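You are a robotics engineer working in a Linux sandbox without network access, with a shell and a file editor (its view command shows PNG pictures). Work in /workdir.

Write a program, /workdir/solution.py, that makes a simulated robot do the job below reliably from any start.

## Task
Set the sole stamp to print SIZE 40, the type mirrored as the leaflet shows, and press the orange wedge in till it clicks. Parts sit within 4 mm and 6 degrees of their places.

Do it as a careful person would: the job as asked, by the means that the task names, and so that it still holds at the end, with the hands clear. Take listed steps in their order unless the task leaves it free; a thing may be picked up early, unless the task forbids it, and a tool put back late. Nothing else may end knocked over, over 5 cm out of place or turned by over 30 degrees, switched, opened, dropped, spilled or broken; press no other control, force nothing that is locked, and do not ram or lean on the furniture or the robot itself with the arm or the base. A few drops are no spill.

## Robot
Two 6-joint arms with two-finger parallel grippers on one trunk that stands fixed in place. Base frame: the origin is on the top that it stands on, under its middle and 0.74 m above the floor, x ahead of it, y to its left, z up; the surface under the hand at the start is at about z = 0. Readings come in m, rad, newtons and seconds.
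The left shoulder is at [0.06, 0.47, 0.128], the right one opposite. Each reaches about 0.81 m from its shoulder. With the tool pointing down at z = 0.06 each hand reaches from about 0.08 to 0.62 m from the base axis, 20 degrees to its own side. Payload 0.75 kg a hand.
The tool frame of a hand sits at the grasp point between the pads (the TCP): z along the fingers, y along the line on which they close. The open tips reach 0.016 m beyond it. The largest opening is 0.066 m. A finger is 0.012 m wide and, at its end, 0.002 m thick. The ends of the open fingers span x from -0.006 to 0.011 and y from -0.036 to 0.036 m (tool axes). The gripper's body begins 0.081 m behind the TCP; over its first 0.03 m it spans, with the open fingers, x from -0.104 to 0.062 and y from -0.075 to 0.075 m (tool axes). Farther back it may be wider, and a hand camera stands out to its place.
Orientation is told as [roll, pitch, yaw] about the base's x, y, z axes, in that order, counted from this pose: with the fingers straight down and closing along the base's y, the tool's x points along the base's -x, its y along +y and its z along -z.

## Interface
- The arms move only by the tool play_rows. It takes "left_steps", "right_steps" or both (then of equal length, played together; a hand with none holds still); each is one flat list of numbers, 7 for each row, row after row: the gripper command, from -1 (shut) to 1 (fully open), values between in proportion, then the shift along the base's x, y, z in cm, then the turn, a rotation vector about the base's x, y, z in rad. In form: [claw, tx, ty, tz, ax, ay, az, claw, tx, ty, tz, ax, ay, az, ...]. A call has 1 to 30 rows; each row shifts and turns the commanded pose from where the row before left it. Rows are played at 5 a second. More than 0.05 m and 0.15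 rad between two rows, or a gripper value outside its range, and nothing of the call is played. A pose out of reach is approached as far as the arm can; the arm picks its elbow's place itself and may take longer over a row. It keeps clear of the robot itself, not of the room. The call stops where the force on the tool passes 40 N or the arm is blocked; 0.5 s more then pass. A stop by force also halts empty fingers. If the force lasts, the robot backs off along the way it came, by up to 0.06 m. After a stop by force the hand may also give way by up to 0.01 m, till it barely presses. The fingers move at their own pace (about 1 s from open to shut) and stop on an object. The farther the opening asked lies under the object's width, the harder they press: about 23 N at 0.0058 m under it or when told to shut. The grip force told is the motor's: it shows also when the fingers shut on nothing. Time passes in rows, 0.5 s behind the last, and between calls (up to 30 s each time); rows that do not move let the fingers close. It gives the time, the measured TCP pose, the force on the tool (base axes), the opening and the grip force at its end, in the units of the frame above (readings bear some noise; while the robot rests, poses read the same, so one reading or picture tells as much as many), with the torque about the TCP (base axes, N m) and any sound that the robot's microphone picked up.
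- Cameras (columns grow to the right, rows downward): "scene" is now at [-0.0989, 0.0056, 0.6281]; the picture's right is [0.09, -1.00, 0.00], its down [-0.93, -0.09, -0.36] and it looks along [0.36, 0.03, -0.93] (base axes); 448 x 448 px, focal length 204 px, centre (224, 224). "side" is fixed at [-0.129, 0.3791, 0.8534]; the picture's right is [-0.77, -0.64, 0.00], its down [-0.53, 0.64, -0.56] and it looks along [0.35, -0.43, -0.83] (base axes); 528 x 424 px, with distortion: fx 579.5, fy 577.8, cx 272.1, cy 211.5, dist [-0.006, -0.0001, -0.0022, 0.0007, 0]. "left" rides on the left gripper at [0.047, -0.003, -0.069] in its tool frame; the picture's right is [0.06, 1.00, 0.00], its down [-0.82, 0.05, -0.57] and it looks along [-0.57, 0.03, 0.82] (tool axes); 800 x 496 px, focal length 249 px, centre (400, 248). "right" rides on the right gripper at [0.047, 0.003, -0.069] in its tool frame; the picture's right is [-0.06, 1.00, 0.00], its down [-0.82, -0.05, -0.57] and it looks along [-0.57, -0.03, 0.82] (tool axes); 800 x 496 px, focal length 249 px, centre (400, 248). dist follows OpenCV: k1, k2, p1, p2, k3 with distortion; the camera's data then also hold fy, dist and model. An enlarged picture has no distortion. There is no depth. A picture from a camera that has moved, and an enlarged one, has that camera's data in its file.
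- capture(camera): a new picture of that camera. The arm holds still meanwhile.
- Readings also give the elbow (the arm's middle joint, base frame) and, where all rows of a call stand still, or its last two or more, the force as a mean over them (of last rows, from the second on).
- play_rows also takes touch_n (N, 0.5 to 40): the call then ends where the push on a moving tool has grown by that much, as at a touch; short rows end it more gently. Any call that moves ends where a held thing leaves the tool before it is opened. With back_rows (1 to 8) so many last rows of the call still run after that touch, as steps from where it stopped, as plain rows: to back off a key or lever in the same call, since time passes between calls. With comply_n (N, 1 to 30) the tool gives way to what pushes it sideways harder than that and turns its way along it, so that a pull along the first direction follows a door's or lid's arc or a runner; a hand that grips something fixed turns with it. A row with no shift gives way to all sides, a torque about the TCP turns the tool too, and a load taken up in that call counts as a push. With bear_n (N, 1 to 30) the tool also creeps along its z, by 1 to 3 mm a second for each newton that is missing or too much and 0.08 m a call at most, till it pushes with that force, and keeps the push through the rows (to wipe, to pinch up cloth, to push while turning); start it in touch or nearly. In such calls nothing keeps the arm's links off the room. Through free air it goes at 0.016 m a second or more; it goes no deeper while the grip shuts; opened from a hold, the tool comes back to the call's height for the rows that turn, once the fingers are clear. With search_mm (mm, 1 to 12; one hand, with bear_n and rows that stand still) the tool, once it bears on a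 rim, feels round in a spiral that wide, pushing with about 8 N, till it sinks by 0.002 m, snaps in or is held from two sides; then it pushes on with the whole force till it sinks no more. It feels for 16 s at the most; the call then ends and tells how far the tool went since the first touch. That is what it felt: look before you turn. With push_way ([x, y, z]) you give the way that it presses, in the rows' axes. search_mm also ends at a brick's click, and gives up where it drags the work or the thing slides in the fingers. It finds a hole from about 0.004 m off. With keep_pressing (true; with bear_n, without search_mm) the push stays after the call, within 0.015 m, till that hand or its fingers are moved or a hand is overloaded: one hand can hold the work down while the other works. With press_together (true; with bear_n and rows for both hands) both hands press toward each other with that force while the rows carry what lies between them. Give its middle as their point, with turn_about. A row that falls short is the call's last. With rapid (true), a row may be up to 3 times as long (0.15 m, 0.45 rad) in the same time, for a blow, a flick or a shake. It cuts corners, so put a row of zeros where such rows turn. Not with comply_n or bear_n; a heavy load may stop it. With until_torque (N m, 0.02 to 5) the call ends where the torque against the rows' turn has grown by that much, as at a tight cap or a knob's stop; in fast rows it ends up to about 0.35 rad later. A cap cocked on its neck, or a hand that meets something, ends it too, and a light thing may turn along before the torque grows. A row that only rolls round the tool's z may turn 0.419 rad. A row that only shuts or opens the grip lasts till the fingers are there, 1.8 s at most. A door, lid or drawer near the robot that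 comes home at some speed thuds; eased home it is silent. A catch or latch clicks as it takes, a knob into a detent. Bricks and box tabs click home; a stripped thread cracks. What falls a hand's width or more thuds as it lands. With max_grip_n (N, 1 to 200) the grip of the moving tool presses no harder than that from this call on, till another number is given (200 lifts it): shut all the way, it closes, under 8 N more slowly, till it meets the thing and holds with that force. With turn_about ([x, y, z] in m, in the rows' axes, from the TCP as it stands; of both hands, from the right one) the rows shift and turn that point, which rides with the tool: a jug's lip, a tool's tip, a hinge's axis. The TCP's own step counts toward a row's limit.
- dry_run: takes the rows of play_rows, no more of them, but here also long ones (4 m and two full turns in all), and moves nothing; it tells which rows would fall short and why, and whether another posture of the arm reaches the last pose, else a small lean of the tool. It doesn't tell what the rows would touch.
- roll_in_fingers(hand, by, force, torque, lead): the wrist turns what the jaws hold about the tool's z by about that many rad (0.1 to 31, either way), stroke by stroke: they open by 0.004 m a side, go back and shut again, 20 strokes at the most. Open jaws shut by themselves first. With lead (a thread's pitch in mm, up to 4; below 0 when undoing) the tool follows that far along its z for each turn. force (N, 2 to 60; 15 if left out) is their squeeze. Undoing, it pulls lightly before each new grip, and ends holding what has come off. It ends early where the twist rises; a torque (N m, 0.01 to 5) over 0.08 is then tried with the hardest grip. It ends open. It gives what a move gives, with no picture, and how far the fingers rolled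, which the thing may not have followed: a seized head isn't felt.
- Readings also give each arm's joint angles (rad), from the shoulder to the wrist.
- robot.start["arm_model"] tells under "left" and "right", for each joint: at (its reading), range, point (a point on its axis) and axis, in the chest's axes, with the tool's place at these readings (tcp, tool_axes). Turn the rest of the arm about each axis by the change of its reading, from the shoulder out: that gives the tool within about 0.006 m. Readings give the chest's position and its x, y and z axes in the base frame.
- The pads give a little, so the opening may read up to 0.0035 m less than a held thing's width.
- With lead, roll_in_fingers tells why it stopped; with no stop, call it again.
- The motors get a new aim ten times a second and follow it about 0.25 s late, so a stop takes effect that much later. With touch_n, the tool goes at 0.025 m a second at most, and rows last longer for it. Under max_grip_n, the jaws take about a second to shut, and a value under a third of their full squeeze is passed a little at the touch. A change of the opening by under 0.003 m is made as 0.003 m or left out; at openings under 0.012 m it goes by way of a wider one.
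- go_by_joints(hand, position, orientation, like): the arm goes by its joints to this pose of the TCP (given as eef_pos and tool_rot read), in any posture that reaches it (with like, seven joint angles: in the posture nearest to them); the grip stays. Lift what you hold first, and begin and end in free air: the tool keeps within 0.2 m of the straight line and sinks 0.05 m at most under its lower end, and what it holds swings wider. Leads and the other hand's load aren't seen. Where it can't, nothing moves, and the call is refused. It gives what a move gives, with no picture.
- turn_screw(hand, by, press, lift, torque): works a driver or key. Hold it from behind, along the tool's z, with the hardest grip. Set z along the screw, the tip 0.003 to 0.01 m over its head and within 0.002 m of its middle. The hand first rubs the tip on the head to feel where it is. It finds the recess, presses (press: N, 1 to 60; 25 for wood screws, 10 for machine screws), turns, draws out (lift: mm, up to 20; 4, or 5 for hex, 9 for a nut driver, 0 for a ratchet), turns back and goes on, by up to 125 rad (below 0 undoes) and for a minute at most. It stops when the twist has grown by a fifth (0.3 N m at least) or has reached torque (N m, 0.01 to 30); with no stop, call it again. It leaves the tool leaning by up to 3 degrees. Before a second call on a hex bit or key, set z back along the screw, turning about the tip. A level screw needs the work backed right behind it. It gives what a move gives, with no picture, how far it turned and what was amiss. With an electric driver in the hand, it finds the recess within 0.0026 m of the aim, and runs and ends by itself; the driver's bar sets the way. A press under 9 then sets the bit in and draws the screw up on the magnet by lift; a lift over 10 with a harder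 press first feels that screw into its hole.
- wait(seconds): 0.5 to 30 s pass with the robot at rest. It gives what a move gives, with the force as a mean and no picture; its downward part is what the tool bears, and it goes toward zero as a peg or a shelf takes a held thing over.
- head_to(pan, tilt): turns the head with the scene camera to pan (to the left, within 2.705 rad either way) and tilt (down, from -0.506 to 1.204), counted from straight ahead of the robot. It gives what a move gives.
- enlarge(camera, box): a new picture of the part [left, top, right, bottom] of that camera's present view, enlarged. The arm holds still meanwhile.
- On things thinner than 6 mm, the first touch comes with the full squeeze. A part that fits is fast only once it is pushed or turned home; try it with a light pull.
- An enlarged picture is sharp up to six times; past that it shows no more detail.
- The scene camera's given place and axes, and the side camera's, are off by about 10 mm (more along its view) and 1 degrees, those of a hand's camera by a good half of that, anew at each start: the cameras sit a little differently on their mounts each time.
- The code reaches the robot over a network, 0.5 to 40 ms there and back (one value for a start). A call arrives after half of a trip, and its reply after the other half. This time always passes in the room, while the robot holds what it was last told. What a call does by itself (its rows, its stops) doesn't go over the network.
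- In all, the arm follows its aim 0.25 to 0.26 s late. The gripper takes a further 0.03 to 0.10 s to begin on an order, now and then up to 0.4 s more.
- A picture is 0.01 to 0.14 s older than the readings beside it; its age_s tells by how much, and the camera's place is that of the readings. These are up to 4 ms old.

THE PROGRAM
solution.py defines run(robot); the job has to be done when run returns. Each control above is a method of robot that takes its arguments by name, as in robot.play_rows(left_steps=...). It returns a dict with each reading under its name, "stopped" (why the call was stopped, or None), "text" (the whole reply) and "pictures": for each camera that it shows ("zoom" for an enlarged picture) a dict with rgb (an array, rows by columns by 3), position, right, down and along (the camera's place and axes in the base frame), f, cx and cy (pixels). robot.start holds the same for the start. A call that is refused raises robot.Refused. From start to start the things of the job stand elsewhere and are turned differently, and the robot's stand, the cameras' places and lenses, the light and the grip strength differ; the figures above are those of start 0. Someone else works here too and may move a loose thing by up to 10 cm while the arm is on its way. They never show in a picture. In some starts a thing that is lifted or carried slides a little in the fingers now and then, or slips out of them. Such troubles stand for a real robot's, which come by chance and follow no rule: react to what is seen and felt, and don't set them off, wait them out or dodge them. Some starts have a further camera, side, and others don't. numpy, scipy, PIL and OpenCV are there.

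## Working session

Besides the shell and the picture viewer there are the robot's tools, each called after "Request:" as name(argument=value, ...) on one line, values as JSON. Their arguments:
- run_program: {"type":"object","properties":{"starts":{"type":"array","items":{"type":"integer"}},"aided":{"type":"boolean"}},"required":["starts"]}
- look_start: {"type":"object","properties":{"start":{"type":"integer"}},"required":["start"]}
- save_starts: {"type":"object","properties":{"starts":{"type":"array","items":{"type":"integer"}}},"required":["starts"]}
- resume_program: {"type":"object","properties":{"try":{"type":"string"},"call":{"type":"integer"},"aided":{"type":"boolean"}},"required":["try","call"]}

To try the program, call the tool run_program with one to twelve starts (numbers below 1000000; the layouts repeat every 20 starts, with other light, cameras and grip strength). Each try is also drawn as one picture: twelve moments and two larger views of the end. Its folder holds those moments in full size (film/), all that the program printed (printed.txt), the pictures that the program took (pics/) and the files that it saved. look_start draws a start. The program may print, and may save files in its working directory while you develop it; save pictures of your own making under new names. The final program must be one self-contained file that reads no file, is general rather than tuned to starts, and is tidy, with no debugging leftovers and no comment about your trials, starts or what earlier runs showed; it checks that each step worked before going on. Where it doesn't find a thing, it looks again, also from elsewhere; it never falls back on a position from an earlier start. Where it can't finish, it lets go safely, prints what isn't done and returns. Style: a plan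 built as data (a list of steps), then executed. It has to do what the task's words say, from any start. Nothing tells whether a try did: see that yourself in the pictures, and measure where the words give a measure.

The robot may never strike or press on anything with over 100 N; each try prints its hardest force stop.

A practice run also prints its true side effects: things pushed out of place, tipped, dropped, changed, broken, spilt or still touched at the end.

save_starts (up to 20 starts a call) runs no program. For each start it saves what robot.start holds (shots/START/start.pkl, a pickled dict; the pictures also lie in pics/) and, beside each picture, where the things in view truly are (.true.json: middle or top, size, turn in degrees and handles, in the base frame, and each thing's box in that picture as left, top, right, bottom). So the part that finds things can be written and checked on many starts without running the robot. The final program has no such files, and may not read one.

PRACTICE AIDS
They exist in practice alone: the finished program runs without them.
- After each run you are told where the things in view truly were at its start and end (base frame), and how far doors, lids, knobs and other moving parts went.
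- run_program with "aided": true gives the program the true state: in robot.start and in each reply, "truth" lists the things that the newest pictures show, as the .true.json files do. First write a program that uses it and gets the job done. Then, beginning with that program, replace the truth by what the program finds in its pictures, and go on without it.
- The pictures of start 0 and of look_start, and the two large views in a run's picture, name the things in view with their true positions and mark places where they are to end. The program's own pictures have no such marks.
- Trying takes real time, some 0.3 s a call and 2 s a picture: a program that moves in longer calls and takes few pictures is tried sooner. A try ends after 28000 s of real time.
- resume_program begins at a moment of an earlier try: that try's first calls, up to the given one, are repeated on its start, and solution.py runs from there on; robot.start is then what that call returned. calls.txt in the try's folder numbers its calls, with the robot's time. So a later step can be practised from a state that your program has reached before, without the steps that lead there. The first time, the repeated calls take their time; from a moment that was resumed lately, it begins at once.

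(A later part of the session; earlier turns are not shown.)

```bash
cd /workdir && cat src/d_arm.py src/g_world.py
```

```text
# ---------------------------------------------------------------- the arms

class Trouble(Exception):
    """Something did not go as expected; the step that meets it looks again and tries anew."""


def turn(axis, a):
    """A rotation about the y (1) or z (2) axis."""
    c, s = np.cos(a), np.sin(a)
    return np.array([[c, 0, s], [0, 1, 0], [-s, 0, c]] if axis == 1 else [[c, -s, 0], [s, c, 0], [0, 0, 1]])


FINGERS_DOWN = np.diag([-1.0, 1.0, -1.0])


class Linkage:
    """The geometry of one arm, with the errors of its joint readings and of its camera's mount.

    The joints are: base, shoulder, elbow, forearm roll, wrist pitch, tool roll.
    """

    UPPER_ARM, FOREARM, HAND = np.array([0.05955, 0, 0.3]), 0.3, 0.1997
    LOW = np.array([-2.9, -1.7, 0.55, -2.2, 0.25, -3.0])
    HIGH = np.array([2.9, 1.17, 2.9, 2.2, 2.14, 3.0])
    ERROR_SPREAD = np.r_[0.012, 0.012, 0.012, 0.04, 0.04, 0.04, 0.012, 0.012, [0.006] * 3, [0.012] * 3]

    def __init__(self, shoulder):
        self.shoulder = shoulder
        self.errors = np.zeros(len(self.ERROR_SPREAD))
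        self.nominal_mount = np.eye(4)

    def frames(self, q):
        """The poses of the forearm, from the elbow on, and of the tool."""
        upper = turn(2, q[0]) @ turn(1, q[1])
        fore = upper @ turn(1, q[2])
        hand = fore @ turn(2, q[3]) @ turn(1, q[4]) @ turn(2, q[5])
        elbow = self.shoulder + upper @ self.UPPER_ARM
        return pose(fore, elbow), pose(hand, elbow + fore[:, 2] * self.FOREARM + hand[:, 2] * self.HAND)

    def nominal_joints(self, T):
        wrist = T[:3, 3] - T[:3, 2] * self.HAND - self.shoulder
        length, crank = norm(self.UPPER_ARM), np.arctan2(self.UPPER_ARM[0], self.UPPER_ARM[2])
        cosine = (wrist @ wrist - length ** 2 - self.FOREARM ** 2) / (2 * length * self.FOREARM)
        bend = np.arccos(np.clip(cosine, -1, 1))
        base = np.arctan2(wrist[1], wrist[0])
        lift = (np.arctan2(np.hypot(*wrist[:2]), wrist[2]) - crank
                - np.arctan2(self.FOREARM * np.sin(bend), length + self.FOREARM * np.cos(bend)))
        M = (turn(2, base) @ turn(1, lift + bend + crank)).T @ T[:3, :3]
        return np.array([base, lift, bend + crank, np.arctan2(M[1, 2], M[0, 2]),
                         np.arccos(np.clip(M[2, 2], -1, 1)), np.arctan2(M[2, 1], -M[2, 0])])

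    def levers(self, q):
        """How far out the weight hangs from the shoulder and from the elbow."""
        fore = self.FOREARM * np.sin(q[1] + q[2])
        return np.array([1.23 * (turn(1, q[1]) @ self.UPPER_ARM)[0] + fore, fore])

    def misreading(self, q, errors):
        return errors[:6] + np.r_[0, errors[6:8] * self.levers(q), 0, 0, 0]

    def tool(self, q, errors=None):
        """Where the tool truly is when the joints read q."""
        return self.frames(q + self.misreading(q, self.errors if errors is None else errors))[1]

    def camera(self, q, errors):
        return self.tool(q, errors) @ nudged(self.nominal_mount, errors[8:])

    def joints(self, T, spare=0.0):
        """The readings at which the tool truly is at T, or None if that is not within reach."""
        q = self.nominal_joints(T)
        q = q - self.misreading(q, self.errors)
        return q if np.all(q > self.LOW + spare) and np.all(q < self.HIGH - spare) else None

    def line(self, start, goal, step):
        """The joint readings, row by row, of a straight move of the tool, or None if that is out of reach."""
        path = [self.joints(T, -0.04) for T in steps_between(start, goal, step, 0.06)]
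        return None if any(q is None for q in path) else path

    def swing(self, start, goal):
        """The joint readings, row by row, of an eased move straight through joint space."""
        for count in itertools.count(int(np.abs(goal - start).max() / 0.11) + 2):
            ease = np.linspace(0, 1, count + 1)
            ease -= 0.1 * np.sin(2 * np.pi * ease)
            path = [start + (goal - start) * share for share in ease]
            if all(close_to(a, b, 0.03, 0.11) for a, b in itertools.pairwise(map(self.tool, path))):
                return path[1:]


def finger_solids(T, gap):
    return [(solid, shifted(T, T[:3, 1] * side * gap / 2)) for side in FINGERS for solid in FINGERS[side]]


class Arm(Linkage):
    """Moves one arm, leading each joint's aim by its sag and its friction, and takes its pictures."""

    WIDEST = 66 * MM
    SLACK = np.array([4.7, 11.0, 8.0, 1.5, 3.0, 6.5]) * 1e-3
    STILL = np.array([0.8, 1.2, 1.2, 2.5, 2.5, 3.0]) * 1e-3
    SCATTER = np.array([1.2, 2.5, 3.0, 2.0, 5.0, 2.0]) * 1e-3

    def __init__(self, robot, side):
        start = robot.start
        super().__init__(np.array(start["chest position"]) + start["arm_model"][side]["point"][1])
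        self.robot, self.side = robot, side
        self.home = pose(FINGERS_DOWN, self.shoulder * (1, 0.9, 0) + (0.16, 0, 0.28))
        self.read(start)
        self.lens = start["pictures"][side]
        self.nominal_mount = inv(self.frames(self.q)[1]) @ camera_pose(self.lens)
        self.opening, self.held_width, self.clicks, self.caution = self.WIDEST, None, 0, 0.0
        self.aim, self.aim_known = self.frames(self.q - self.sag(self.q))[1], True
        self.lag = np.column_stack([np.zeros(6), self.SLACK])
        self.lag_variance = np.array([np.diag([0.01, 0.3 * slack]) ** 2 for slack in self.SLACK])

    def read(self, reply):
        R = Rotation.from_euler("xyz", reply[self.side + "_tool_rot"]).as_matrix() @ FINGERS_DOWN
        self.q = self.nominal_joints(pose(R, reply[self.side + "_eef_pos"]))
        self.gap = reply[self.side + "_finger_gap"]
        self.reply = reply

    @property
    def T(self):
        return self.tool(self.q)

    def sag(self, q):
        return np.r_[0, (0.043, 0.022) * self.levers(q), 0, 0, 0]

    def play(self, aims, **options):
        """Command these tool poses, one to a row."""
        aims = [T for ends in itertools.pairwise([self.aim, *aims]) for T in steps_between(*ends, 0.048, 0.145)]
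        for first in range(0, len(aims), 30):
            rows, batch = [], aims[first:first + 30]
            for before, after in itertools.pairwise([self.aim, *batch]):
                step = difference(after, before)
                rows += [2 * self.opening / self.WIDEST - 1, *(100 * step[:3]), *step[3:]]
            self.read(self.robot.play_rows(**{self.side + "_steps": [float(v) for v in rows]}, **options))
            self.aim = batch[-1]
            self.clicks += bool(re.search("heard:.*(snap|click)", self.reply["text"]))
            if self.reply["stopped"]:
                self.aim, self.aim_known = self.frames(self.q)[1], False
                raise Trouble(f"the {self.side} arm stopped: {self.reply['stopped']}")
            if self.held_width and not -4.5 * MM < self.gap - self.held_width < 2 * MM:
                raise Trouble(f"the {self.side} fingers do not hold their load as they should")
            if f"{self.side} hand out of reach" in self.reply["text"]:
                self.caution = min(self.caution + 4 * MM, 10 * MM)
                raise Trouble(f"the {self.side} arm fell short of its aim")

    def bear(self, force):
        """Push straight down with this force for a moment."""
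        self.aim_known = False
        self.play([self.aim] * 12, bear_n=force, push_way=[0, 0, -1])

    def back_off(self, height):
        """Draw the fingertips up to a height; this shows the commanded pose again after a push or a stop."""
        start = self.q
        height = max(height, apply(self.T, FINGERTIP)[2] + 15 * MM)
        for _ in range(3):
            rise = height - apply(self.T, FINGERTIP)[2]
            if rise > 3 * MM:
                self.play([shifted(self.aim, step * Z) for step in np.arange(8 * MM, rise + 20 * MM, 8 * MM)])
        sense = np.sign(self.q - start) * (np.abs(self.q - start) > 2 * self.STILL)
        self.aim = self.frames(self.q - self.sag(self.q) + self.lag[:, 0] + self.lag[:, 1] * sense)[1]
        self.aim_known = True
        self.lag_variance[:, 0, 0] += 0.005 ** 2

    def follow(self, path, free=True):
        """Go through these joint readings; in free air, learn from the end how the joints lag."""
        start, reached, sense, aims = self.q, self.q, np.zeros(6), []
        for q in path:
            moves = np.abs(q - reached) > np.where(sense * (q - reached) > 0, 0, self.STILL)
            sense = np.where(moves, np.sign(q - reached), sense)
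            reached = np.where(moves, q, reached)
            aims.append(reached - self.sag(q) + self.lag[:, 0] + self.lag[:, 1] * sense)
        self.play([self.frames(aim)[1] for aim in aims])
        if free:
            self.learn(aims[-1] + self.sag(self.q) - self.q, sense, self.q - start)

    def learn(self, lags, sense, moved):
        """A Kalman step for each joint: it lags by a bias plus its slack in the way that it went."""
        self.lag_variance[:, 0, 0] += (0.012 * min(norm(moved), 1)) ** 2 + 0.0005 ** 2
        for j, (lag, P) in enumerate(zip(self.lag, self.lag_variance)):
            H = np.array([1, sense[j]])
            surprise = np.clip(lags[j] - H @ lag, -0.025, 0.025)
            if sense[j] and (moved[j] * sense[j] > 2 * self.STILL[j] or surprise * sense[j] > 0):
                gain = P @ H / (H @ P @ H + self.SCATTER[j] ** 2)
                lag += gain * surprise
                P -= np.outer(gain, H @ P)
        self.lag[:, 1] = np.clip(self.lag[:, 1], 0.3 * self.SLACK, 2.2 * self.SLACK)

    def glide(self, goal, step=6 * MM, free=True):
        """Move the tool along a straight line."""
        path = self.line(self.T, goal, step)
        if path is None:
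            raise Trouble(f"the {self.side} arm cannot reach along its way")
        self.follow(path + path[-1:], free)

    def settle(self, goal, sideways=1 * MM, upward=1.5 * MM, tries=3):
        """Glide to a pose, and again while the tool is farther from it than this."""
        for _ in range(tries):
            miss = self.miss(goal)
            if norm(miss[:2]) < sideways and abs(miss[2]) < upward and norm(miss[3:]) < 1.5 * DEG:
                break
            self.glide(goal)

    def miss(self, goal):
        return difference(self.T @ pose(p=FINGERTIP), goal @ pose(p=FINGERTIP))

    def open_to(self, opening, held_width=None):
        """Move the fingers; with held_width, every move from here on checks that they hold something so wide."""
        self.opening, self.held_width = min(opening, self.WIDEST), held_width
        self.play([self.aim] * 2)

    def look(self, point, zoom):
        """A picture of the hand's camera, enlarged round a point, with the fingers as its covers."""
        covers = [(solid, T, 0.7 * MM) for solid, T in finger_solids(self.T, self.gap)]
        return enlarged(self.robot, self.side, self.lens, self.camera(self.q, self.errors), point, zoom, covers)


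class Head:
    """The scene camera, turned to the work, with the errors of its given pose."""

    ERROR_SPREAD = np.r_[[0.012] * 3, [1 * DEG] * 3]
    q = None

    def __init__(self, robot):
        self.robot = robot
        robot.head_to(pan=0.0, tilt=1.0)
        self.lens = robot.capture(camera="scene")["pictures"]["scene"]
        self.errors = np.zeros(6)

    def camera(self, q, errors):
        return nudged(camera_pose(self.lens), errors)

    def look(self, point, half_angle):
        zoom = np.clip(np.shape(self.lens["rgb"])[0] / (2 * half_angle * self.lens["f"]), 1, 6)
        return enlarged(self.robot, "scene", self.lens, self.camera(None, self.errors), point, zoom)


# ---------------------------------------------------------------- what is where

@dataclass(eq=False)
class Thing:
    model: object
    T: np.ndarray

    def move_to(self, T):
        self.T = T


def on_table(model, T):
    return level_pose(*T[:2, 3], model.height, heading(T))


def place_of(name):
    """Where the middle of a part belongs along the slot when the row is tight."""
    before = sum(PARTS[other].size[0] for other in ROW[:ROW.index(name)])
    return before + PARTS[name].size[0] / 2 - HOLDER.slot[0]


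class Piece(Thing):
    """A loose block with all the readings that it may have; model and T are those of the likeliest."""

    def __init__(self, readings):
        super().__init__(readings[0].part, readings[0].T)
        self.readings, self.looks = readings, 0

    def move_to(self, T):
        motion = T @ inv(self.T)
        for reading in self.readings:
            reading.T = motion @ reading.T
        self.T = T

    def score(self, part):
        return max((reading.score for reading in self.readings if reading.part is part), default=-1.0)

    def lead(self):
        """By how much its name beats any other."""
        return self.score(self.model) - max(self.score(part) for part in PARTS.values() if part is not self.model)

    def take_name(self, part):
        best = max((reading for reading in self.readings if reading.part is part), key=lambda reading: reading.score)
        self.model, self.T = part, best.T

    def take_readings(self, readings):
        """Take new readings, marking down those that the earlier ones spoke against; a tie changes nothing."""
        best = max(old.score for old in self.readings)
        for new in readings:
            earlier = [old.score for old in self.readings if old.part is new.part and alike(new.part, old.T, new.T)]
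            new.score += 0.6 * max(max(earlier, default=0) - best, -0.3)
            new.score += 0.04 * (new.part is self.model and alike(new.part, self.T, new.T))
        self.readings = readings
        self.take_name(max(readings, key=lambda reading: reading.score).part)


class World:
    CLEAR_LEAD = 0.15
    UNCALIBRATED = 30 * MM

    def __init__(self):
        self.holder = self.leaflet = None
        self.boards, self.pieces = [], []
        self.doubt = self.UNCALIBRATED

    def floor(self, points):
        """The heights of the table, the boards or the holder under these points."""
        heights = np.zeros(len(points))
        for thing in (self.holder, *self.boards):
            local = apply(inv(thing.T), points)[:, :2]
            for solid in thing.model.solids:
                over = np.all((local > solid.low[:2]) & (local < solid.high[:2]), axis=1)
                heights = np.maximum(heights, over * (thing.model.height + solid.high[2]))
        return heights

    def at_rest(self, part, T, eye):
        """A fitted pose made to agree with gravity, as far as a view from eye leaves its tilt and depth open."""
        T = steadied(T)
        rise = (self.holder.T[2, 3] - HOLDER.height) * Z * (self.floor(T[None, :3, 3])[0] > BOARD.height)
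        resting = shifted(come_to_rest(part, shifted(T, -rise), eye - rise, self.floor), rise)
        return resting if norm(resting[:3, 3] - T[:3, 3]) < 0.04 * norm(T[:3, 3] - eye) else T

    def possible(self, readings, eye, piece=None):
        """The readings brought to rest, without those that reach well into another piece."""
        others = Obstacles([Placed(TABLE, pose(p=-Z))] + [Placed(other.model, other.T, -3 * MM)
                                                          for other in self.pieces if other is not piece])
        readings = [replace(reading, T=self.at_rest(reading.part, reading.T, eye)) for reading in readings]
        return [reading for reading in readings if others.clearance([Placed(reading.part, reading.T)]) > 0]

    def obstacles(self, without=None):
        return Obstacles([Placed(TABLE, np.eye(4))]
                         + [Placed(solid, self.leaflet.T, 12 * MM + self.doubt) for solid in LEAFLET.solids]
                         + [Placed(solid, thing.T) for thing in (self.holder, *self.boards, *self.pieces)
                            if thing is not without for solid in thing.model.solids])

    def covers(self, thing):
        """The bodies near a thing that may hide parts of it."""
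        near = [(piece.model, piece.T, 0.3 * MM) for piece in self.pieces
                if piece is not thing and norm(piece.T[:3, 3] - thing.T[:3, 3]) < 0.13]
        if isinstance(thing.model, Part):
            near += [(solid, other.T, -0.8 * MM) for other in (self.holder, *self.boards)
                     if norm(other.T[:3, 3] - thing.T[:3, 3]) < 0.16 for solid in other.model.solids]
        return near

    def at_holder(self, piece):
        return self.floor(piece.T[None, :3, 3])[0] > BOARD.height

    def in_holder(self, piece):
        return inv(self.holder.T) @ piece.T

    def in_slot(self):
        return [piece for piece in self.pieces if lowest(piece.model, self.in_holder(piece)) < -3 * MM
                and np.all(np.abs(self.in_holder(piece)[:2, 3]) < HOLDER.slot[:2])]

    def seated(self, piece):
        """Whether a piece stands on the slot's floor, the right way round and near its place in the row."""
        if piece is None or piece.model.name not in ROW:
            return False
        relative, part = self.in_holder(piece), piece.model
        x, y, z = relative[:3, 3] - (place_of(part.name), 0, part.size[2] / 2 - HOLDER.slot[2])
        return (alike(part, relative, np.eye(4), 6 * DEG) and -3.5 * MM < x < 7 * MM and abs(y) < 3 * MM
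                and -4.5 * MM < z < (9 * MM if part.name == "wedge" else 3.5 * MM))

    def move_holder(self, T):
        """The holder takes along what stands in its slot."""
        riders = [(piece, self.in_holder(piece)) for piece in self.in_slot()]
        self.holder.T = T
        for piece, relative in riders:
            piece.move_to(self.holder.T @ relative)

    def name_pieces(self):
        """Share out the names so that no two pieces bear the same."""
        parts = list(PARTS.values())
        scores = np.array([[piece.score(part) for part in parts] for piece in self.pieces]).reshape(-1, len(parts))
        for row, column in zip(*linear_sum_assignment(scores, maximize=True)):
            if scores[row, column] > -1:
                self.pieces[row].take_name(parts[column])

    def piece(self, name):
        named = [piece for piece in self.pieces if piece.model.name == name]
        return max(named, key=lambda piece: piece.score(piece.model), default=None)

    def sure_of(self, piece):
        """Whether no reading comes near that would have the piece handled otherwise."""
        taken = [other.model for other in self.pieces if other is not piece and other.lead() > self.CLEAR_LEAD]
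        spins = [np.eye(4)] if upward(piece.T)[2] else [np.eye(4), pose(rot(Z * np.pi))]
        rivals = [reading.score for reading in piece.readings
                  if reading.part not in taken + [piece.model] or reading.part is piece.model
                  and not any(alike(piece.model, piece.T @ spin, reading.T) for spin in spins)]
        return piece.score(piece.model) - max([0.3, *rivals]) > self.CLEAR_LEAD


# ---------------------------------------------------------------- calibration

@dataclass
class Sighting:
    """A fit of a landmark, or of the fingers if thing is None, made with the camera assumed to be there."""

    viewer: object
    q: np.ndarray
    thing: Thing
    camera: np.ndarray
    T: np.ndarray
    weights: np.ndarray


class Calibration:
    """Finds the errors of the arms and the cameras, and the landmarks' places, that suit all sightings."""

    def __init__(self):
        self.sightings = []

    def add(self, viewer, thing, shot, fit):
        sway = np.vstack([np.cross(np.eye(3), fit.T[:3, 3] - shot.eye).T, np.eye(3)])
        wobble = 0.004 if thing is not None and viewer.q is not None else 0.0005
        floor = np.diag(np.r_[[0.4 * MM] * 3, 0.008, 0.008, 0.002] if thing else [0.15 * MM] * 3 + [0.002] * 3) ** 2
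        weights = np.linalg.inv(np.linalg.cholesky(fit.covariance + wobble ** 2 * sway @ sway.T + floor))
        self.sightings.append(Sighting(viewer, viewer.q, thing, shot.camera, fit.T, weights))

    def solve(self):
        """Update all errors and places; gives each sighting's misfit, in units of its own spread."""
        viewers = list(dict.fromkeys(seen.viewer for seen in self.sightings))
        things = list(dict.fromkeys(seen.thing for seen in self.sightings if seen.thing))
        blocks = [viewer.errors for viewer in viewers] + [(*thing.T[:2, 3], heading(thing.T)) for thing in things]
        cuts = np.cumsum([len(values) for values in blocks])[:-1]

        def unpack(x):
            values = np.split(x, cuts)
            places = [level_pose(*place[:2], thing.model.height, place[2])
                      for thing, place in zip(things, values[len(viewers):])]
            return dict(zip(viewers, values)), dict(zip(things, places))

        def misfits(x):
            errors, places = unpack(x)
            rows = []
            for seen in self.sightings:
                own = errors[seen.viewer]
                T = places[seen.thing] if seen.thing else seen.viewer.tool(seen.q, own)
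                rows.append(seen.weights @ difference(seen.camera @ inv(seen.viewer.camera(seen.q, own)) @ T, seen.T))
            return np.concatenate(rows + [errors[viewer] / viewer.ERROR_SPREAD for viewer in viewers])

        solution = least_squares(misfits, np.concatenate(blocks), method="lm", ftol=1e-3)
        errors, places = unpack(solution.x)
        for viewer in viewers:
            viewer.errors = errors[viewer]
        for thing in things:
            thing.T = places[thing]
        return np.linalg.norm(solution.fun[:6 * len(self.sightings)].reshape(-1, 6), axis=1)

    def drop_outliers(self):
        while (misfits := self.solve()).max() > 4.5:
            if self.sightings.pop(misfits.argmax()).thing is None:
                raise Trouble("the views of the landmarks and of the fingers disagree")
```

```bash
cd /workdir && cat src/h_planner.py src/i_looking.py
```

```text
# ---------------------------------------------------------------- planning grips and ways

CRUISE = 62 * MM
LEAST_ROOM, GOOD_ROOM = 1.5 * MM, 5 * MM
ENTRY_GAP, SEAT_LIFT, PAD_GIVE, PRESS_GAP = 4 * MM, 1.5 * MM, 1.5 * MM, 14 * MM


@dataclass
class Grip:
    """A way to hold a part. Its cost counts against the room that it leaves, in the same unit."""

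    arm: Arm
    hold: np.ndarray
    width: float
    opening: float
    cost: float
    new_up: np.ndarray
    target: np.ndarray = None
    into_slot: bool = False


def raised(T, load=None, height=CRUISE):
    """A tool pose lifted till the fingertips and their load are at least this high."""
    low = apply(T, FINGERTIP)[2] if load is None else lowest(load[0], T @ inv(load[1]))
    return shifted(T, Z * max(height - low, 0))


def hand_bodies(arm, q, gap, lift=0.0):
    fore, T = arm.frames(q + arm.misreading(q, arm.errors))
    swept = [(solid, F, 0.0) for solid, F in finger_solids(T, gap)] + [(solid, T, 5 * MM) for solid in HAND_BODY]
    return [Placed(FOREARM, fore, 5 * MM)] + [
        Placed(solid, F, margin, shifted(F, lift * Z) if lift else None) for solid, F, margin in swept]


def keeps_off_body(arm, q, lift=0.0):
    """Whether the robot allows this posture; it keeps the hand, taken as wide open, away from its own body."""
    tool = arm.tool(q)[:2, 3]
    if min(norm(tool), norm(tool - arm.shoulder[:2])) > 0.3:
        return True
    return ROBOT.clearance(hand_bodies(arm, q - arm.misreading(q, arm.errors), arm.WIDEST, lift)) > arm.caution


def room(arm, obstacles, T, gaps, load=None, spare=0.05):
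    """The room that a hand has at T and on its way up from there; below zero if it cannot be there."""
    above = raised(T, load)
    q = arm.joints(T, spare)
    if q is None or arm.joints(above, spare / 2) is None:
        return -1.0
    least, lift = GOOD_ROOM, above[2, 3] - T[2, 3]
    for gap in gaps:
        least = obstacles.clearance(hand_bodies(arm, q, gap, lift), least)
    return least if least < -5 * MM or keeps_off_body(arm, q, lift) else -1.0


def route(arm, obstacles, goal, load=None):
    """Joint readings that lead up from where the arm is, over everything, and down to the goal."""
    def clear(q):
        bodies = hand_bodies(arm, q, arm.gap)
        if load:
            bodies.append(Placed(load[0], arm.tool(q) @ inv(load[1])))
        return (min(norm(q - ends[0]), norm(q - ends[1])) < 0.05
                or obstacles.clearance(bodies, 8 * MM) >= 8 * MM and keeps_off_body(arm, q))

    home = arm.joints(arm.home)
    for detour, height in itertools.product(range(4), CRUISE + np.array([0, 0.015, 0.04, 0.08, 0.14])):
        top = raised(goal, load, height)
        up, down = arm.line(arm.T, raised(arm.T, load, height), 12 * MM), arm.line(top, goal, 12 * MM)
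        if up is None or down is None or arm.joints(top, -0.04) is None:
            continue
        start, end = ends = up[-1], arm.joints(top, -0.04)
        vias = ([], [np.r_[start[:3], end[3:]]], [np.r_[end[:3], start[3:]]],
                [np.r_[home[:5], start[5]], np.r_[home[:5], end[5]]])[detour]
        over = [q for a, b in itertools.pairwise([start, *vias, end]) for q in arm.swing(a, b)]
        if all(map(clear, over)):
            return up + over + down
    raise Trouble(f"no free way for the {arm.side} arm")


def hold_at(up, closing, pitch, tip):
    """The tool's pose in a part's frame, its fingertips at tip and pitched about the closing line."""
    R = rot(closing * pitch) @ np.column_stack([np.cross(up, closing), closing, -up])
    return pose(R, tip - R @ FINGERTIP)


def quarters_to_stand(up):
    return int(round(1 - up[2]))


def free_span(world, piece):
    """The stretch of the slot that is left for a piece behind those that come before it."""
    earlier = ROW[:ROW.index(piece.model.name)]
    low, high = -HOLDER.slot[0], HOLDER.slot[0]
    for other in world.in_slot():
        along = apply(world.in_holder(other), other.model.corners)[:, 0]
        if other.model.name in earlier:
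            low = max(low, along.mean() + other.model.size[0] / 2)
        elif other is not piece:
            high = min(high, along.min())
    return low, high


class Planner:
    """Finds the next grip for one piece: straight into the slot, or first to a better place or side."""

    def __init__(self, world, arms, piece, failed=()):
        self.world, self.arms, self.piece, self.part = world, arms, piece, piece.model
        self.failed = failed
        self.obstacles = world.obstacles(without=piece)
        self.seats = list(self.slot_grips())

    def next_grip(self):
        for least, moves in itertools.product((LEAST_ROOM, -1.2 * MM), range(1, 5)):
            grip = self.first_of(moves, self.piece.T, least)
            if grip:
                return grip
        raise Trouble(f"no way to grip the {self.part.name}")

    def first_of(self, moves, T, least):
        """The first of so many grips that bring the part from T into the slot."""
        up = upward(T)
        if moves == 1:
            return self.best(self.seats, T, least) if up[2] > 0 else None
        groups = [[grip for grip in group if quarters_to_stand(grip.new_up) <= moves - 2]
                  for group in self.moving_grips(up)]
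        grips = sorted(filter(None, (self.best(group, T, least) for group in groups)), key=lambda grip: grip.cost)
        tries = itertools.islice(self.set_downs(grips, T, moves == 2), 150 if moves == 2 else 8)
        return next((grip for grip in tries if self.first_of(moves - 1, grip.target, 0.6 * GOOD_ROOM)), None)

    def best(self, grips, T, least):
        """The grip that suits a part at T best; a lack of room, and like grips that failed, add to its cost."""
        chosen = None
        for grip in sorted(grips, key=lambda grip: grip.cost):
            if chosen and grip.cost >= chosen.cost:
                break
            tool = T @ grip.hold
            free = room(grip.arm, self.obstacles, tool, (grip.opening, grip.width), (self.part, grip.hold))
            free -= 3 * MM * sum(close_to(tool, other, 8 * MM, 14 * DEG) for other in self.failed)
            if free >= least and (chosen is None or grip.cost + GOOD_ROOM - free < chosen.cost):
                chosen = replace(grip, cost=grip.cost + GOOD_ROOM - free)
        return chosen

    def with_openings(self, arm, hold, cost, new_up):
        width = abs(hold[:3, 1]) @ self.part.size
        return [Grip(arm, hold, width, width + 2 * beside, cost + extra, new_up)
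                for beside, extra in ((7 * MM, 0), (4 * MM, 1.5 * MM))]

    def slot_grips(self):
        """All grips by which the upright part can be lowered into the slot and slid against its neighbour."""
        size = self.part.size
        low, high = free_span(self.world, self.piece)
        depth = min(size[2] - HOLDER.slot[2] - 3 * MM, 10 * MM)
        for arm, spin, sign, pitch in itertools.product(
                self.arms, (0, np.pi)[:1 + self.part.two_way], (1, -1), np.array([0, 10, -10, 20, -20, 30, -30])):
            seat = self.world.holder.T @ level_pose(low + size[0] / 2, 0, size[2] / 2 - HOLDER.slot[2], spin)
            entry = shifted(seat, self.world.holder.T[:3, 0] * np.clip(high - low - size[0], 0, ENTRY_GAP))
            for aside in np.arange(0, size[0] / 2 - 0.4 * MM, 1 * MM):
                hold = hold_at(Z, sign * Y, pitch * DEG, np.array([aside * np.cos(spin), 0, size[2] / 2 - depth]))
                if room(arm, self.obstacles, shifted(seat, SEAT_LIFT * Z) @ hold, [size[1] - 2 * PAD_GIVE]) < 1 * MM:
                    continue
                if room(arm, self.obstacles, entry @ hold, [size[1] + 8 * MM], (self.part, hold)) > 0:
                    cost = abs(pitch) / 10 * MM + 0.2 * aside + strain(arm, entry @ hold)
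                    yield from (replace(grip, target=seat, into_slot=True)
                                for grip in self.with_openings(arm, hold, cost, Z))
                break

    def moving_grips(self, up):
        """Groups of like grips that carry the part as it lies or give it a quarter turn toward standing."""
        high = abs(up) @ self.part.size
        sides = [sign * axis for axis in np.eye(3) if not axis @ up for sign in (1, -1)]
        for arm, closing in itertools.product(self.arms, sides):
            ahead = np.cross(up, closing)
            long = abs(ahead) @ self.part.size
            middle = self.part.taper / 2 * Z * (1 - abs(up))
            for pitch in (0, 15, -15, 30, -30, 38, 44, -46, -52):
                new_up = up if abs(pitch) <= 30 else -np.sign(pitch) * ahead
                if new_up is up:
                    depth = min(10 * MM, high - 4.5 * MM)
                    tips = [(depth, 0, 0), (max(depth - 4 * MM, 4 * MM), 0, 2 * MM),
                            (depth, long / 2 - 5 * MM, 1 * MM), (depth, 5 * MM - long / 2, 1 * MM)]
                elif quarters_to_stand(new_up) < quarters_to_stand(up):
                    depth, out = min(high / 2, high - 7 * MM), (new_up @ ahead) * max(long / 2 - 8 * MM, 0)
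                    tips = [(depth, 0, 0), (depth, out, 0.5 * MM), (max(depth - 3 * MM, 3 * MM), out, 1.5 * MM)]
                else:
                    continue
                awkward = abs(pitch) / 15 * MM if new_up is up else (pitch != 38) * 0.7 * MM
                yield [grip for depth, aside, cost in tips for grip in self.with_openings(
                    arm, hold_at(up, closing, pitch * DEG, up * (high / 2 - depth) + ahead * aside
                                 + (aside == 0) * middle * abs(ahead)), cost + awkward + 2 * MM * abs(closing[2]), new_up)]

    def spots(self, T):
        """Level places with free space round them, those near T and the slot first."""
        places = np.mgrid[0.08:0.5:0.012, -0.42:0.42:0.012, 0:1].reshape(3, -1).T
        places[:, 2] = self.world.floor(places)
        fine = places[:, 2] <= BOARD.height
        for way in (rot(Z * a) @ X for a in np.arange(0, 360, 30) * DEG):
            fine &= self.world.floor(places + 0.024 * way) == places[:, 2]
            fine &= self.world.floor(places + 0.04 * way) <= BOARD.height
        for other in self.world.pieces:
            fine &= (np.linalg.norm(places[:, :2] - other.T[:2, 3], axis=1) > 0.05) | (other is self.piece)
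        places = places[fine]
        costs = sum(weight * np.linalg.norm(places[:, :2] - near[:2, 3], axis=1)
                    for weight, near in ((1, T), (0.5, self.world.holder.T)))
        kept = []
        for place in places[np.argsort(costs)]:
            if all(norm(place - other) > 0.03 for other in kept):
                kept.append(place)
                yield place

    def set_downs(self, grips, T, last):
        """The grips, each with a pose on a free spot to which it can bring the part."""
        inserters = {grip.arm for grip in self.seats} if last else self.arms
        for place in self.spots(T) if grips else ():
            if not any(norm(place[:2] - arm.shoulder[:2]) < 0.63 for arm in inserters):
                continue
            for yaw in np.array([0, 30, -30, 60, -60, 90, -90, 120, -120, 150, -150, 180]) * DEG:
                for grip in grips:
                    R = rot(Z * yaw) @ turn_onto(T[:3, :3] @ grip.new_up, Z) @ T[:3, :3]
                    target = pose(R, place + Z * (abs(grip.new_up) @ self.part.size) / 2)
                    if self.can_set_down(grip, target):
                        yield replace(grip, target=target)
                        break

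    def can_set_down(self, grip, target):
        free = room(grip.arm, self.obstacles, target @ grip.hold, [grip.opening], (self.part, grip.hold), 0.12)
        tip_height = lowest(FINGERS[1][0], target @ grip.hold) - lowest(self.part, target)
        return free >= min(0.8 * GOOD_ROOM, tip_height - 0.1 * MM) > 0 and (
            self.obstacles.clearance([Placed(self.part, shifted(target, 5 * MM * Z))]) > 4 * MM)


def strain(arm, T):
    """A cost for postures near full stretch, in which the arm places its tool less well."""
    return max(0.9 - arm.nominal_joints(T)[2], 0) * 3 * MM


def pressing_hold(world, arms, piece):
    """The arm, and the tool's pose in a piece's frame, with which the fingertips best push on its top."""
    obstacles = world.obstacles(without=piece)
    for pitch in np.array([0, 8, -8, 15, -15, 30, -30]) * DEG:
        holds = [(arm, hold_at(Z, closing, pitch, piece.model.high * Z)) for arm in arms for closing in (Y, -Y)]
        holds = [(arm, hold) for arm, hold in holds if room(arm, obstacles, piece.T @ hold, [PRESS_GAP]) > 3 * MM]
        if holds:
            return min(holds, key=lambda item: norm(item[0].joints(piece.T @ item[1]) - item[0].q))
    raise Trouble(f"no hand can press on the {piece.model.name}")


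def viewpoint(arm, obstacles, point, bearing, elevation, distance):
    """The tool pose from which the hand's camera sees a point from that side, if the arm can go there."""
    for pitch, lower in np.array([(0, 0), (-20, 12), (15, 0)]) * DEG:
        eye = point + distance * rot(Z * bearing) @ turn(1, lower - elevation) @ X
        R = rot(Z * (bearing + np.pi)) @ FINGERS_DOWN @ turn(1, pitch)
        T = raised(pose(R, eye - R @ arm.nominal_mount[:3, 3]))
        if room(arm, obstacles, T, [arm.WIDEST], spare=0.12) >= GOOD_ROOM:
            return T
    return None


# ---------------------------------------------------------------- looking

WORK_MIDDLE = np.array([0.36, 0, 0])
WIDE_VIEW, NEAR_VIEW = 0.62, 0.21
FINGER_VIEW_GAP = 43 * MM


class Observer:
    """Keeps the picture of the world up to date, moving the arms to look where that is needed."""

    def __init__(self, robot):
        self.robot = robot
        self.arms = [Arm(robot, side) for side in ("left", "right")]
        self.world = World()
        self.head = None

    @staticmethod
    def parked(arm):
        return close_to(arm.T, arm.home, 0.04, 0.15)

    def park(self, arm):
        if not self.parked(arm):
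            home = arm.swing(arm.q, arm.joints(arm.home))
            arm.follow(route(arm, self.world.obstacles(), arm.home) if self.world.leaflet else home)

    def travel(self, arm, goal, piece=None, hold=None):
        for other in self.arms:
            if other is not arm:
                self.park(other)
        arm.follow(route(arm, self.world.obstacles(without=piece), goal, piece and (piece.model, hold)))

    def overview(self):
        """A wide shot with the arms out of the way, and the fits of the leaflet, holders and boards in it."""
        for arm in self.arms:
            self.park(arm)
        self.head = self.head or Head(self.robot)
        shot = self.head.look(WORK_MIDDLE, WIDE_VIEW)
        leaflet, masks = find_leaflet(shot), hues(shot)
        if leaflet.support < 0.6:
            raise Trouble("the leaflet is not in view")
        beside = ~shot.silhouette(LEAFLET.solids, leaflet.T)
        holders = find_slabs(shot, HOLDER, (masks["grey"] | masks["brass"]) & beside, (0.17, 0.07))
        return shot, leaflet, holders[:1], find_slabs(shot, BOARD, masks["brown"] & beside, (0.18, 0.17))

    def calibrate(self):
        """Look at the fingers, the holder and the boards from several sides to learn the robot's errors."""
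        world, calibration = self.world, Calibration()
        world.doubt = World.UNCALIBRATED
        for arm in self.arms:
            arm.errors = np.zeros_like(arm.errors)
        shot, leaflet, holders, boards = self.overview()
        if not holders:
            raise Trouble("the holder is not in view")
        world.leaflet, world.holder = Thing(LEAFLET, on_table(LEAFLET, leaflet.T)), Thing(HOLDER, holders[0].T)
        world.boards = [Thing(BOARD, fit.T) for fit in boards]
        for thing, fit in zip((world.holder, *world.boards), holders + boards):
            calibration.add(self.head, thing, shot, fit)
        calibration.solve()
        for arm in self.arms:
            self.sight_fingers(arm, calibration)
            views = self.views_round(arm, world.holder, 3)
            for board in sorted(world.boards, key=lambda board: norm(board.T[:3, 3] - arm.shoulder))[:1]:
                views = self.views_round(arm, board, 2 if len(views) == 3 else 3)[::-1] + views
            for thing, T in views:
                self.sight_landmark(arm, thing, T, calibration)
            calibration.drop_outliers()
            if sum(seen.viewer is arm for seen in calibration.sightings) < 4:
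                raise Trouble(f"the {arm.side} camera has too few views of the landmarks that agree")
        world.doubt = 0.0

    def calibrated(self):
        return not self.world.doubt

    def sight_fingers(self, arm, calibration):
        arm.open_to(FINGER_VIEW_GAP)
        shot = arm.look(apply(arm.T, 6 * MM * Z), 3.0)
        shot.covers = []
        arm.opening = arm.WIDEST
        starts = (shifted(arm.T, farther * MM * shot.camera[:3, 2]) for farther in (0, 14, -14, 26, -24))
        fits = (locate(shot, Fingers(arm.gap), T, stiffness(0.012, 1.5 * DEG), 0.02, 0, 0.08, keep=5) for T in starts)
        fit = next((fit for fit in fits if fit.support > 0.82), None)
        if fit is None:
            arm.glide(nudged(arm.T, np.r_[0.05, 0, 0, 0.4 * Z]))
            raise Trouble(f"the {arm.side} fingers were not made out")
        calibration.add(arm, None, shot, fit)
        calibration.solve()

    def views_round(self, arm, thing, count):
        """Up to so many tool poses, far apart in their roll, from which to look at a landmark."""
        obstacles = self.world.obstacles()
        for elevation in (68 * DEG, 52 * DEG):
            views = [viewpoint(arm, obstacles, thing.T[:3, 3], bearing, elevation, 0.24)
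                     for bearing in np.arange(0, 360, 20) * DEG]
            views = [T for T in views if T is not None and abs(arm.joints(T)[5]) < 2.3]
            if len(views) >= count:
                break
        views.sort(key=lambda T: arm.joints(T)[5])
        picks = np.linspace(0, len(views) - 1, min(count, len(views))).round().astype(int)
        return [(thing, views[k]) for k in picks]

    def sight_landmark(self, arm, thing, T, calibration):
        self.travel(arm, T)
        shot = arm.look(thing.T[:3, 3], 1.7)
        fit = locate(shot, thing.model, thing.T, stiffness(0.03, 4 * DEG), 0.04, 6 * DEG, 0.08, keep=4)
        if fit.support > 0.55 and fit.seen > 0.5:
            calibration.add(arm, thing, shot, fit)
            calibration.solve()

    def survey(self):
        """Bring the landmarks up to date, forget the pieces that have gone and read the new ones."""
        world = self.world
        shot, leaflet, holders, boards = self.overview()
        world.leaflet.T = on_table(LEAFLET, leaflet.T)
        kept = refine(shot, HOLDER, world.holder.T, LEVEL_PRIOR, (5, 4, 3, 2, 2), world.covers(world.holder))
        holder = max([kept, *holders], key=lambda fit: fit.support + 0.1 * (fit is kept))
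        if holder.support > 0.5 and not close_to(on_table(HOLDER, holder.T), world.holder.T, 5 * MM, 2 * DEG):
            world.move_holder(on_table(HOLDER, holder.T))
        for board in world.boards:
            for fit in sorted(boards, key=lambda fit: norm(fit.T[:2, 3] - board.T[:2, 3]))[:1]:
                if 4 * MM < norm(fit.T[:2, 3] - board.T[:2, 3]) < 0.15:
                    board.T = on_table(BOARD, fit.T)
        masks = piece_masks(shot, WORK_MIDDLE)
        world.pieces = [piece for piece in world.pieces if world.seated(piece) or seems_there(shot, masks, piece)]
        points = np.array([point for _, _, point in self.blobs(shot, 0)]).reshape(-1, 3)
        while len(points):
            first = points[np.argmin(points[:, 1])]
            near = np.abs(points - first - (0, 0.09, 0))[:, 1] < 0.1
            near &= points[:, 0] < points[near, 0].min() + 0.22
            self.scan(self.head.look((points[near].min(axis=0) + points[near].max(axis=0)) / 2, NEAR_VIEW))
            points = points[~near]

    def blobs(self, shot, border):
        """The kind, votes and place of each blob that no known thing accounts for, as the reading goes on."""
        world = self.world
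        middle = shot.on_level(shot.size / 2, 0)
        masks = piece_masks(shot, middle)
        masks["brass"] &= ~shot.silhouette([HOLDER.strip], world.holder.T, 2 * MM)
        masks["grey"] = specks(masks["grey"] & ~shot.silhouette(HOLDER.solids, world.holder.T, 3 * MM),
                               (45 * MM * shot.scale_at(middle)) ** 2)
        screens = [(solid, world.leaflet.T, 0.01) for solid in LEAFLET.solids]
        for kind, mask in masks.items():
            passed = np.zeros(mask.shape, np.uint8)
            while kind == "brass" or not world.piece(KINDS[kind][0].name):
                known = np.zeros_like(mask)
                for piece in world.pieces:
                    known |= shot.silhouette([piece.model], piece.T, 2 * MM)
                point = thickest(shot, mask & ~known & (passed == 0))
                if point is None:
                    break
                pixel, scale = shot.project(point), shot.scale_at(point)
                cv2.circle(passed, [int(v) for v in pixel], int(11 * MM * scale) + 1, 1, -1)
                if (-0.1 < point[0] < 0.6 and abs(point[1]) < 0.58 and shot.inside(pixel, border * scale)
                        and shot.shows(point[None], screens)[0]):
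                    yield kind, np.where(known, 0, 2 * mask - 1).astype(np.float32), point

    def scan(self, shot):
        """Add the pieces that a shot shows and that are not known yet."""
        for kind, votes, point in self.blobs(shot, 18 * MM):
            others = self.world.covers(Thing(KINDS[kind][0], pose(p=point)))
            readings = self.world.possible(read_blob(shot, kind, votes, point, self.world.floor, others), shot.eye)
            if readings and readings[0].score > (0.6 if kind == "grey" else 0.35):
                self.world.pieces.append(Piece(readings))
        self.world.name_pieces()

    def search(self, name):
        """Look over the table, with the head's camera and then with the hands', till a part shows up."""
        self.survey()
        places = [np.array([x, y, 0]) for y in (0.1, -0.1, 0.3, -0.3, 0.5, -0.5) for x in (0.36, 0.14)]
        for place in places:
            if not self.world.piece(name):
                self.scan(self.head.look(place, NEAR_VIEW))
        for place, bearings in itertools.product(places, ((0, 60, -60, 120), (180, -120, 90, -90))):
            view = None if self.world.piece(name) else self.find_view(place, np.array(bearings) * DEG, 65 * DEG, 0.25)
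            if view:
                self.travel(*view)
                self.scan(view[0].look(place, 1.5))
        if not self.world.piece(name):
            raise Trouble(f"the {name} is nowhere to be seen")

    def find_view(self, point, bearings, elevation, distance):
        """An arm and a tool pose from which its camera sees a point from the first bearing that can be had."""
        obstacles = self.world.obstacles()
        for bearing, arm in itertools.product(bearings, sorted(self.arms, key=lambda arm: norm(arm.shoulder - point))):
            T = viewpoint(arm, obstacles, point, bearing, elevation, distance)
            if T is not None:
                return arm, T
        return None

    def inspect(self, piece):
        """Take a close look at a doubtful piece; a type that lies is looked in the face."""
        lying = not upward(piece.T)[2]
        face = np.arctan2(piece.T[1, 2], piece.T[0, 2]) if lying else heading(piece.T)
        bearings = face + (np.array([0, 25, -25, 50, -50, 180, 140, -140, 90, -90]) + 20 * piece.looks) * DEG
        piece.looks += 1
        elevation, distance = (48 * DEG, 0.17) if lying and len(piece.model.strokes) else (62 * DEG, 0.15)
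        view = self.find_view(piece.T[:3, 3], bearings, elevation, distance)
        if view:
            view[0].opening = Arm.WIDEST
            self.travel(*view)
            self.examine(view[0], piece)

    def refit_holder(self, shot, load=()):
        """Take the holder's pose as this shot has it, so that what the hand does next agrees with the shot."""
        holder = self.world.holder
        fit = locate(shot, HOLDER, holder.T, stiffness((0.01, 0.01, 3 * MM), (0.5 * DEG, 0.5 * DEG, 3 * DEG)),
                     0.012, 0, 0, self.world.covers(holder) + list(load))
        if fit.support < 0.5:
            raise Trouble("the holder is not where it was")
        self.world.move_holder(fit.T)

    def examine(self, arm, piece):
        """Read a piece, and refit its neighbours, from where the hand is."""
        world = self.world
        shot = arm.look(piece.T[:3, 3], 1.8 if world.at_holder(piece) else 2.5)
        if world.at_holder(piece):
            self.refit_holder(shot)
        if not world.seated(piece) or self.belies(shot, piece):
            self.reread(shot, piece)
        for other in world.pieces:
            if other is not piece and norm(other.T[:3, 3] - piece.T[:3, 3]) < 0.06:
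                self.belies(shot, other)
        self.scan(shot)

    def belies(self, shot, piece):
        """Refit a piece close to where it is thought to be; tells whether the shot speaks against that."""
        part, others = piece.model, self.world.covers(piece)
        outline = Outline(shot, part, piece.T, others)
        if len(outline.points) < 0.3 * outline.expected:
            return False
        step = 2.5 * MM * shot.scale_at(piece.T[:3, 3])
        fit = refine(shot, part, piece.T, rest_prior(), (step, step, 0.6 * step, 3, 2), others)
        best = polished(shot, judged(shot, part, fit, others), others, piece.T)
        if best.score < (0.55 if kind_of(part) == "grey" else 0.38):
            return True
        piece.move_to(self.world.at_rest(part, best.T, shot.eye))
        return False

    def reread(self, shot, piece):
        """Read a piece anew near where it is thought to be; if it is not there, forget it."""
        world, kind = self.world, kind_of(piece.model)
        others, prior = world.covers(piece), rest_prior(12 * DEG if lean(piece.T) > 5 * DEG else 1.5 * DEG)
        fit = locate(shot, piece.model, piece.T, prior, (5 if world.at_holder(piece) else 12) * MM, 8 * DEG, 0, others)
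        readings = read_box(shot, kind, piece.model.size, fit.T, prior, others) if fit.support > 0.3 else []
        if not readings or readings[0].score < 0.5:
            votes = 2 * piece_masks(shot, piece.T[:3, 3])[kind].astype(np.float32) - 1
            for solid, T, _ in others:
                votes[shot.silhouette([solid], T) & isinstance(solid, Part)] = 0
            readings += read_blob(shot, kind, votes, piece.T[:3, 3], world.floor, others)
        readings = world.possible(readings, shot.eye, piece)
        if max((reading.score for reading in readings), default=0) < 0.3:
            world.pieces.remove(piece)
            raise Trouble(f"the {piece.model.name} is not where it was")
        piece.take_readings(readings)

    def refit_load(self, shot, arm, piece, hold):
        """The hold as a shot shows it; a piece can slide and swivel only between the pads."""
        axes = np.kron(np.eye(2), arm.T[:3, :3].T)
        prior = stiffness((4 * MM, 0.6 * MM, 3 * MM), (1 * DEG, 8 * DEG, 1 * DEG)) @ axes
        held, pivot, readings = arm.T @ inv(hold), arm.T @ pose(p=FINGERTIP), []
        for swivel in np.array([0, 15, -15, 30, -30, 50, -50]) * DEG:
            start = pivot @ pose(turn(1, swivel)) @ inv(pivot) @ held
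            readings.append(judged(shot, piece.model, locate(shot, piece.model, start, prior, 6 * MM, 0, 0), ()))
            readings[-1].score -= 0.15 * (not close_to(readings[-1].T, held, 0.02, 6 * DEG))
            if readings[-1].score > 0.55:
                break
        best = max(readings, key=lambda reading: reading.score)
        if best.score < 0.25:
            raise Trouble(f"the {piece.model.name} was not made out between the fingers")
        return inv(best.T) @ arm.T
```

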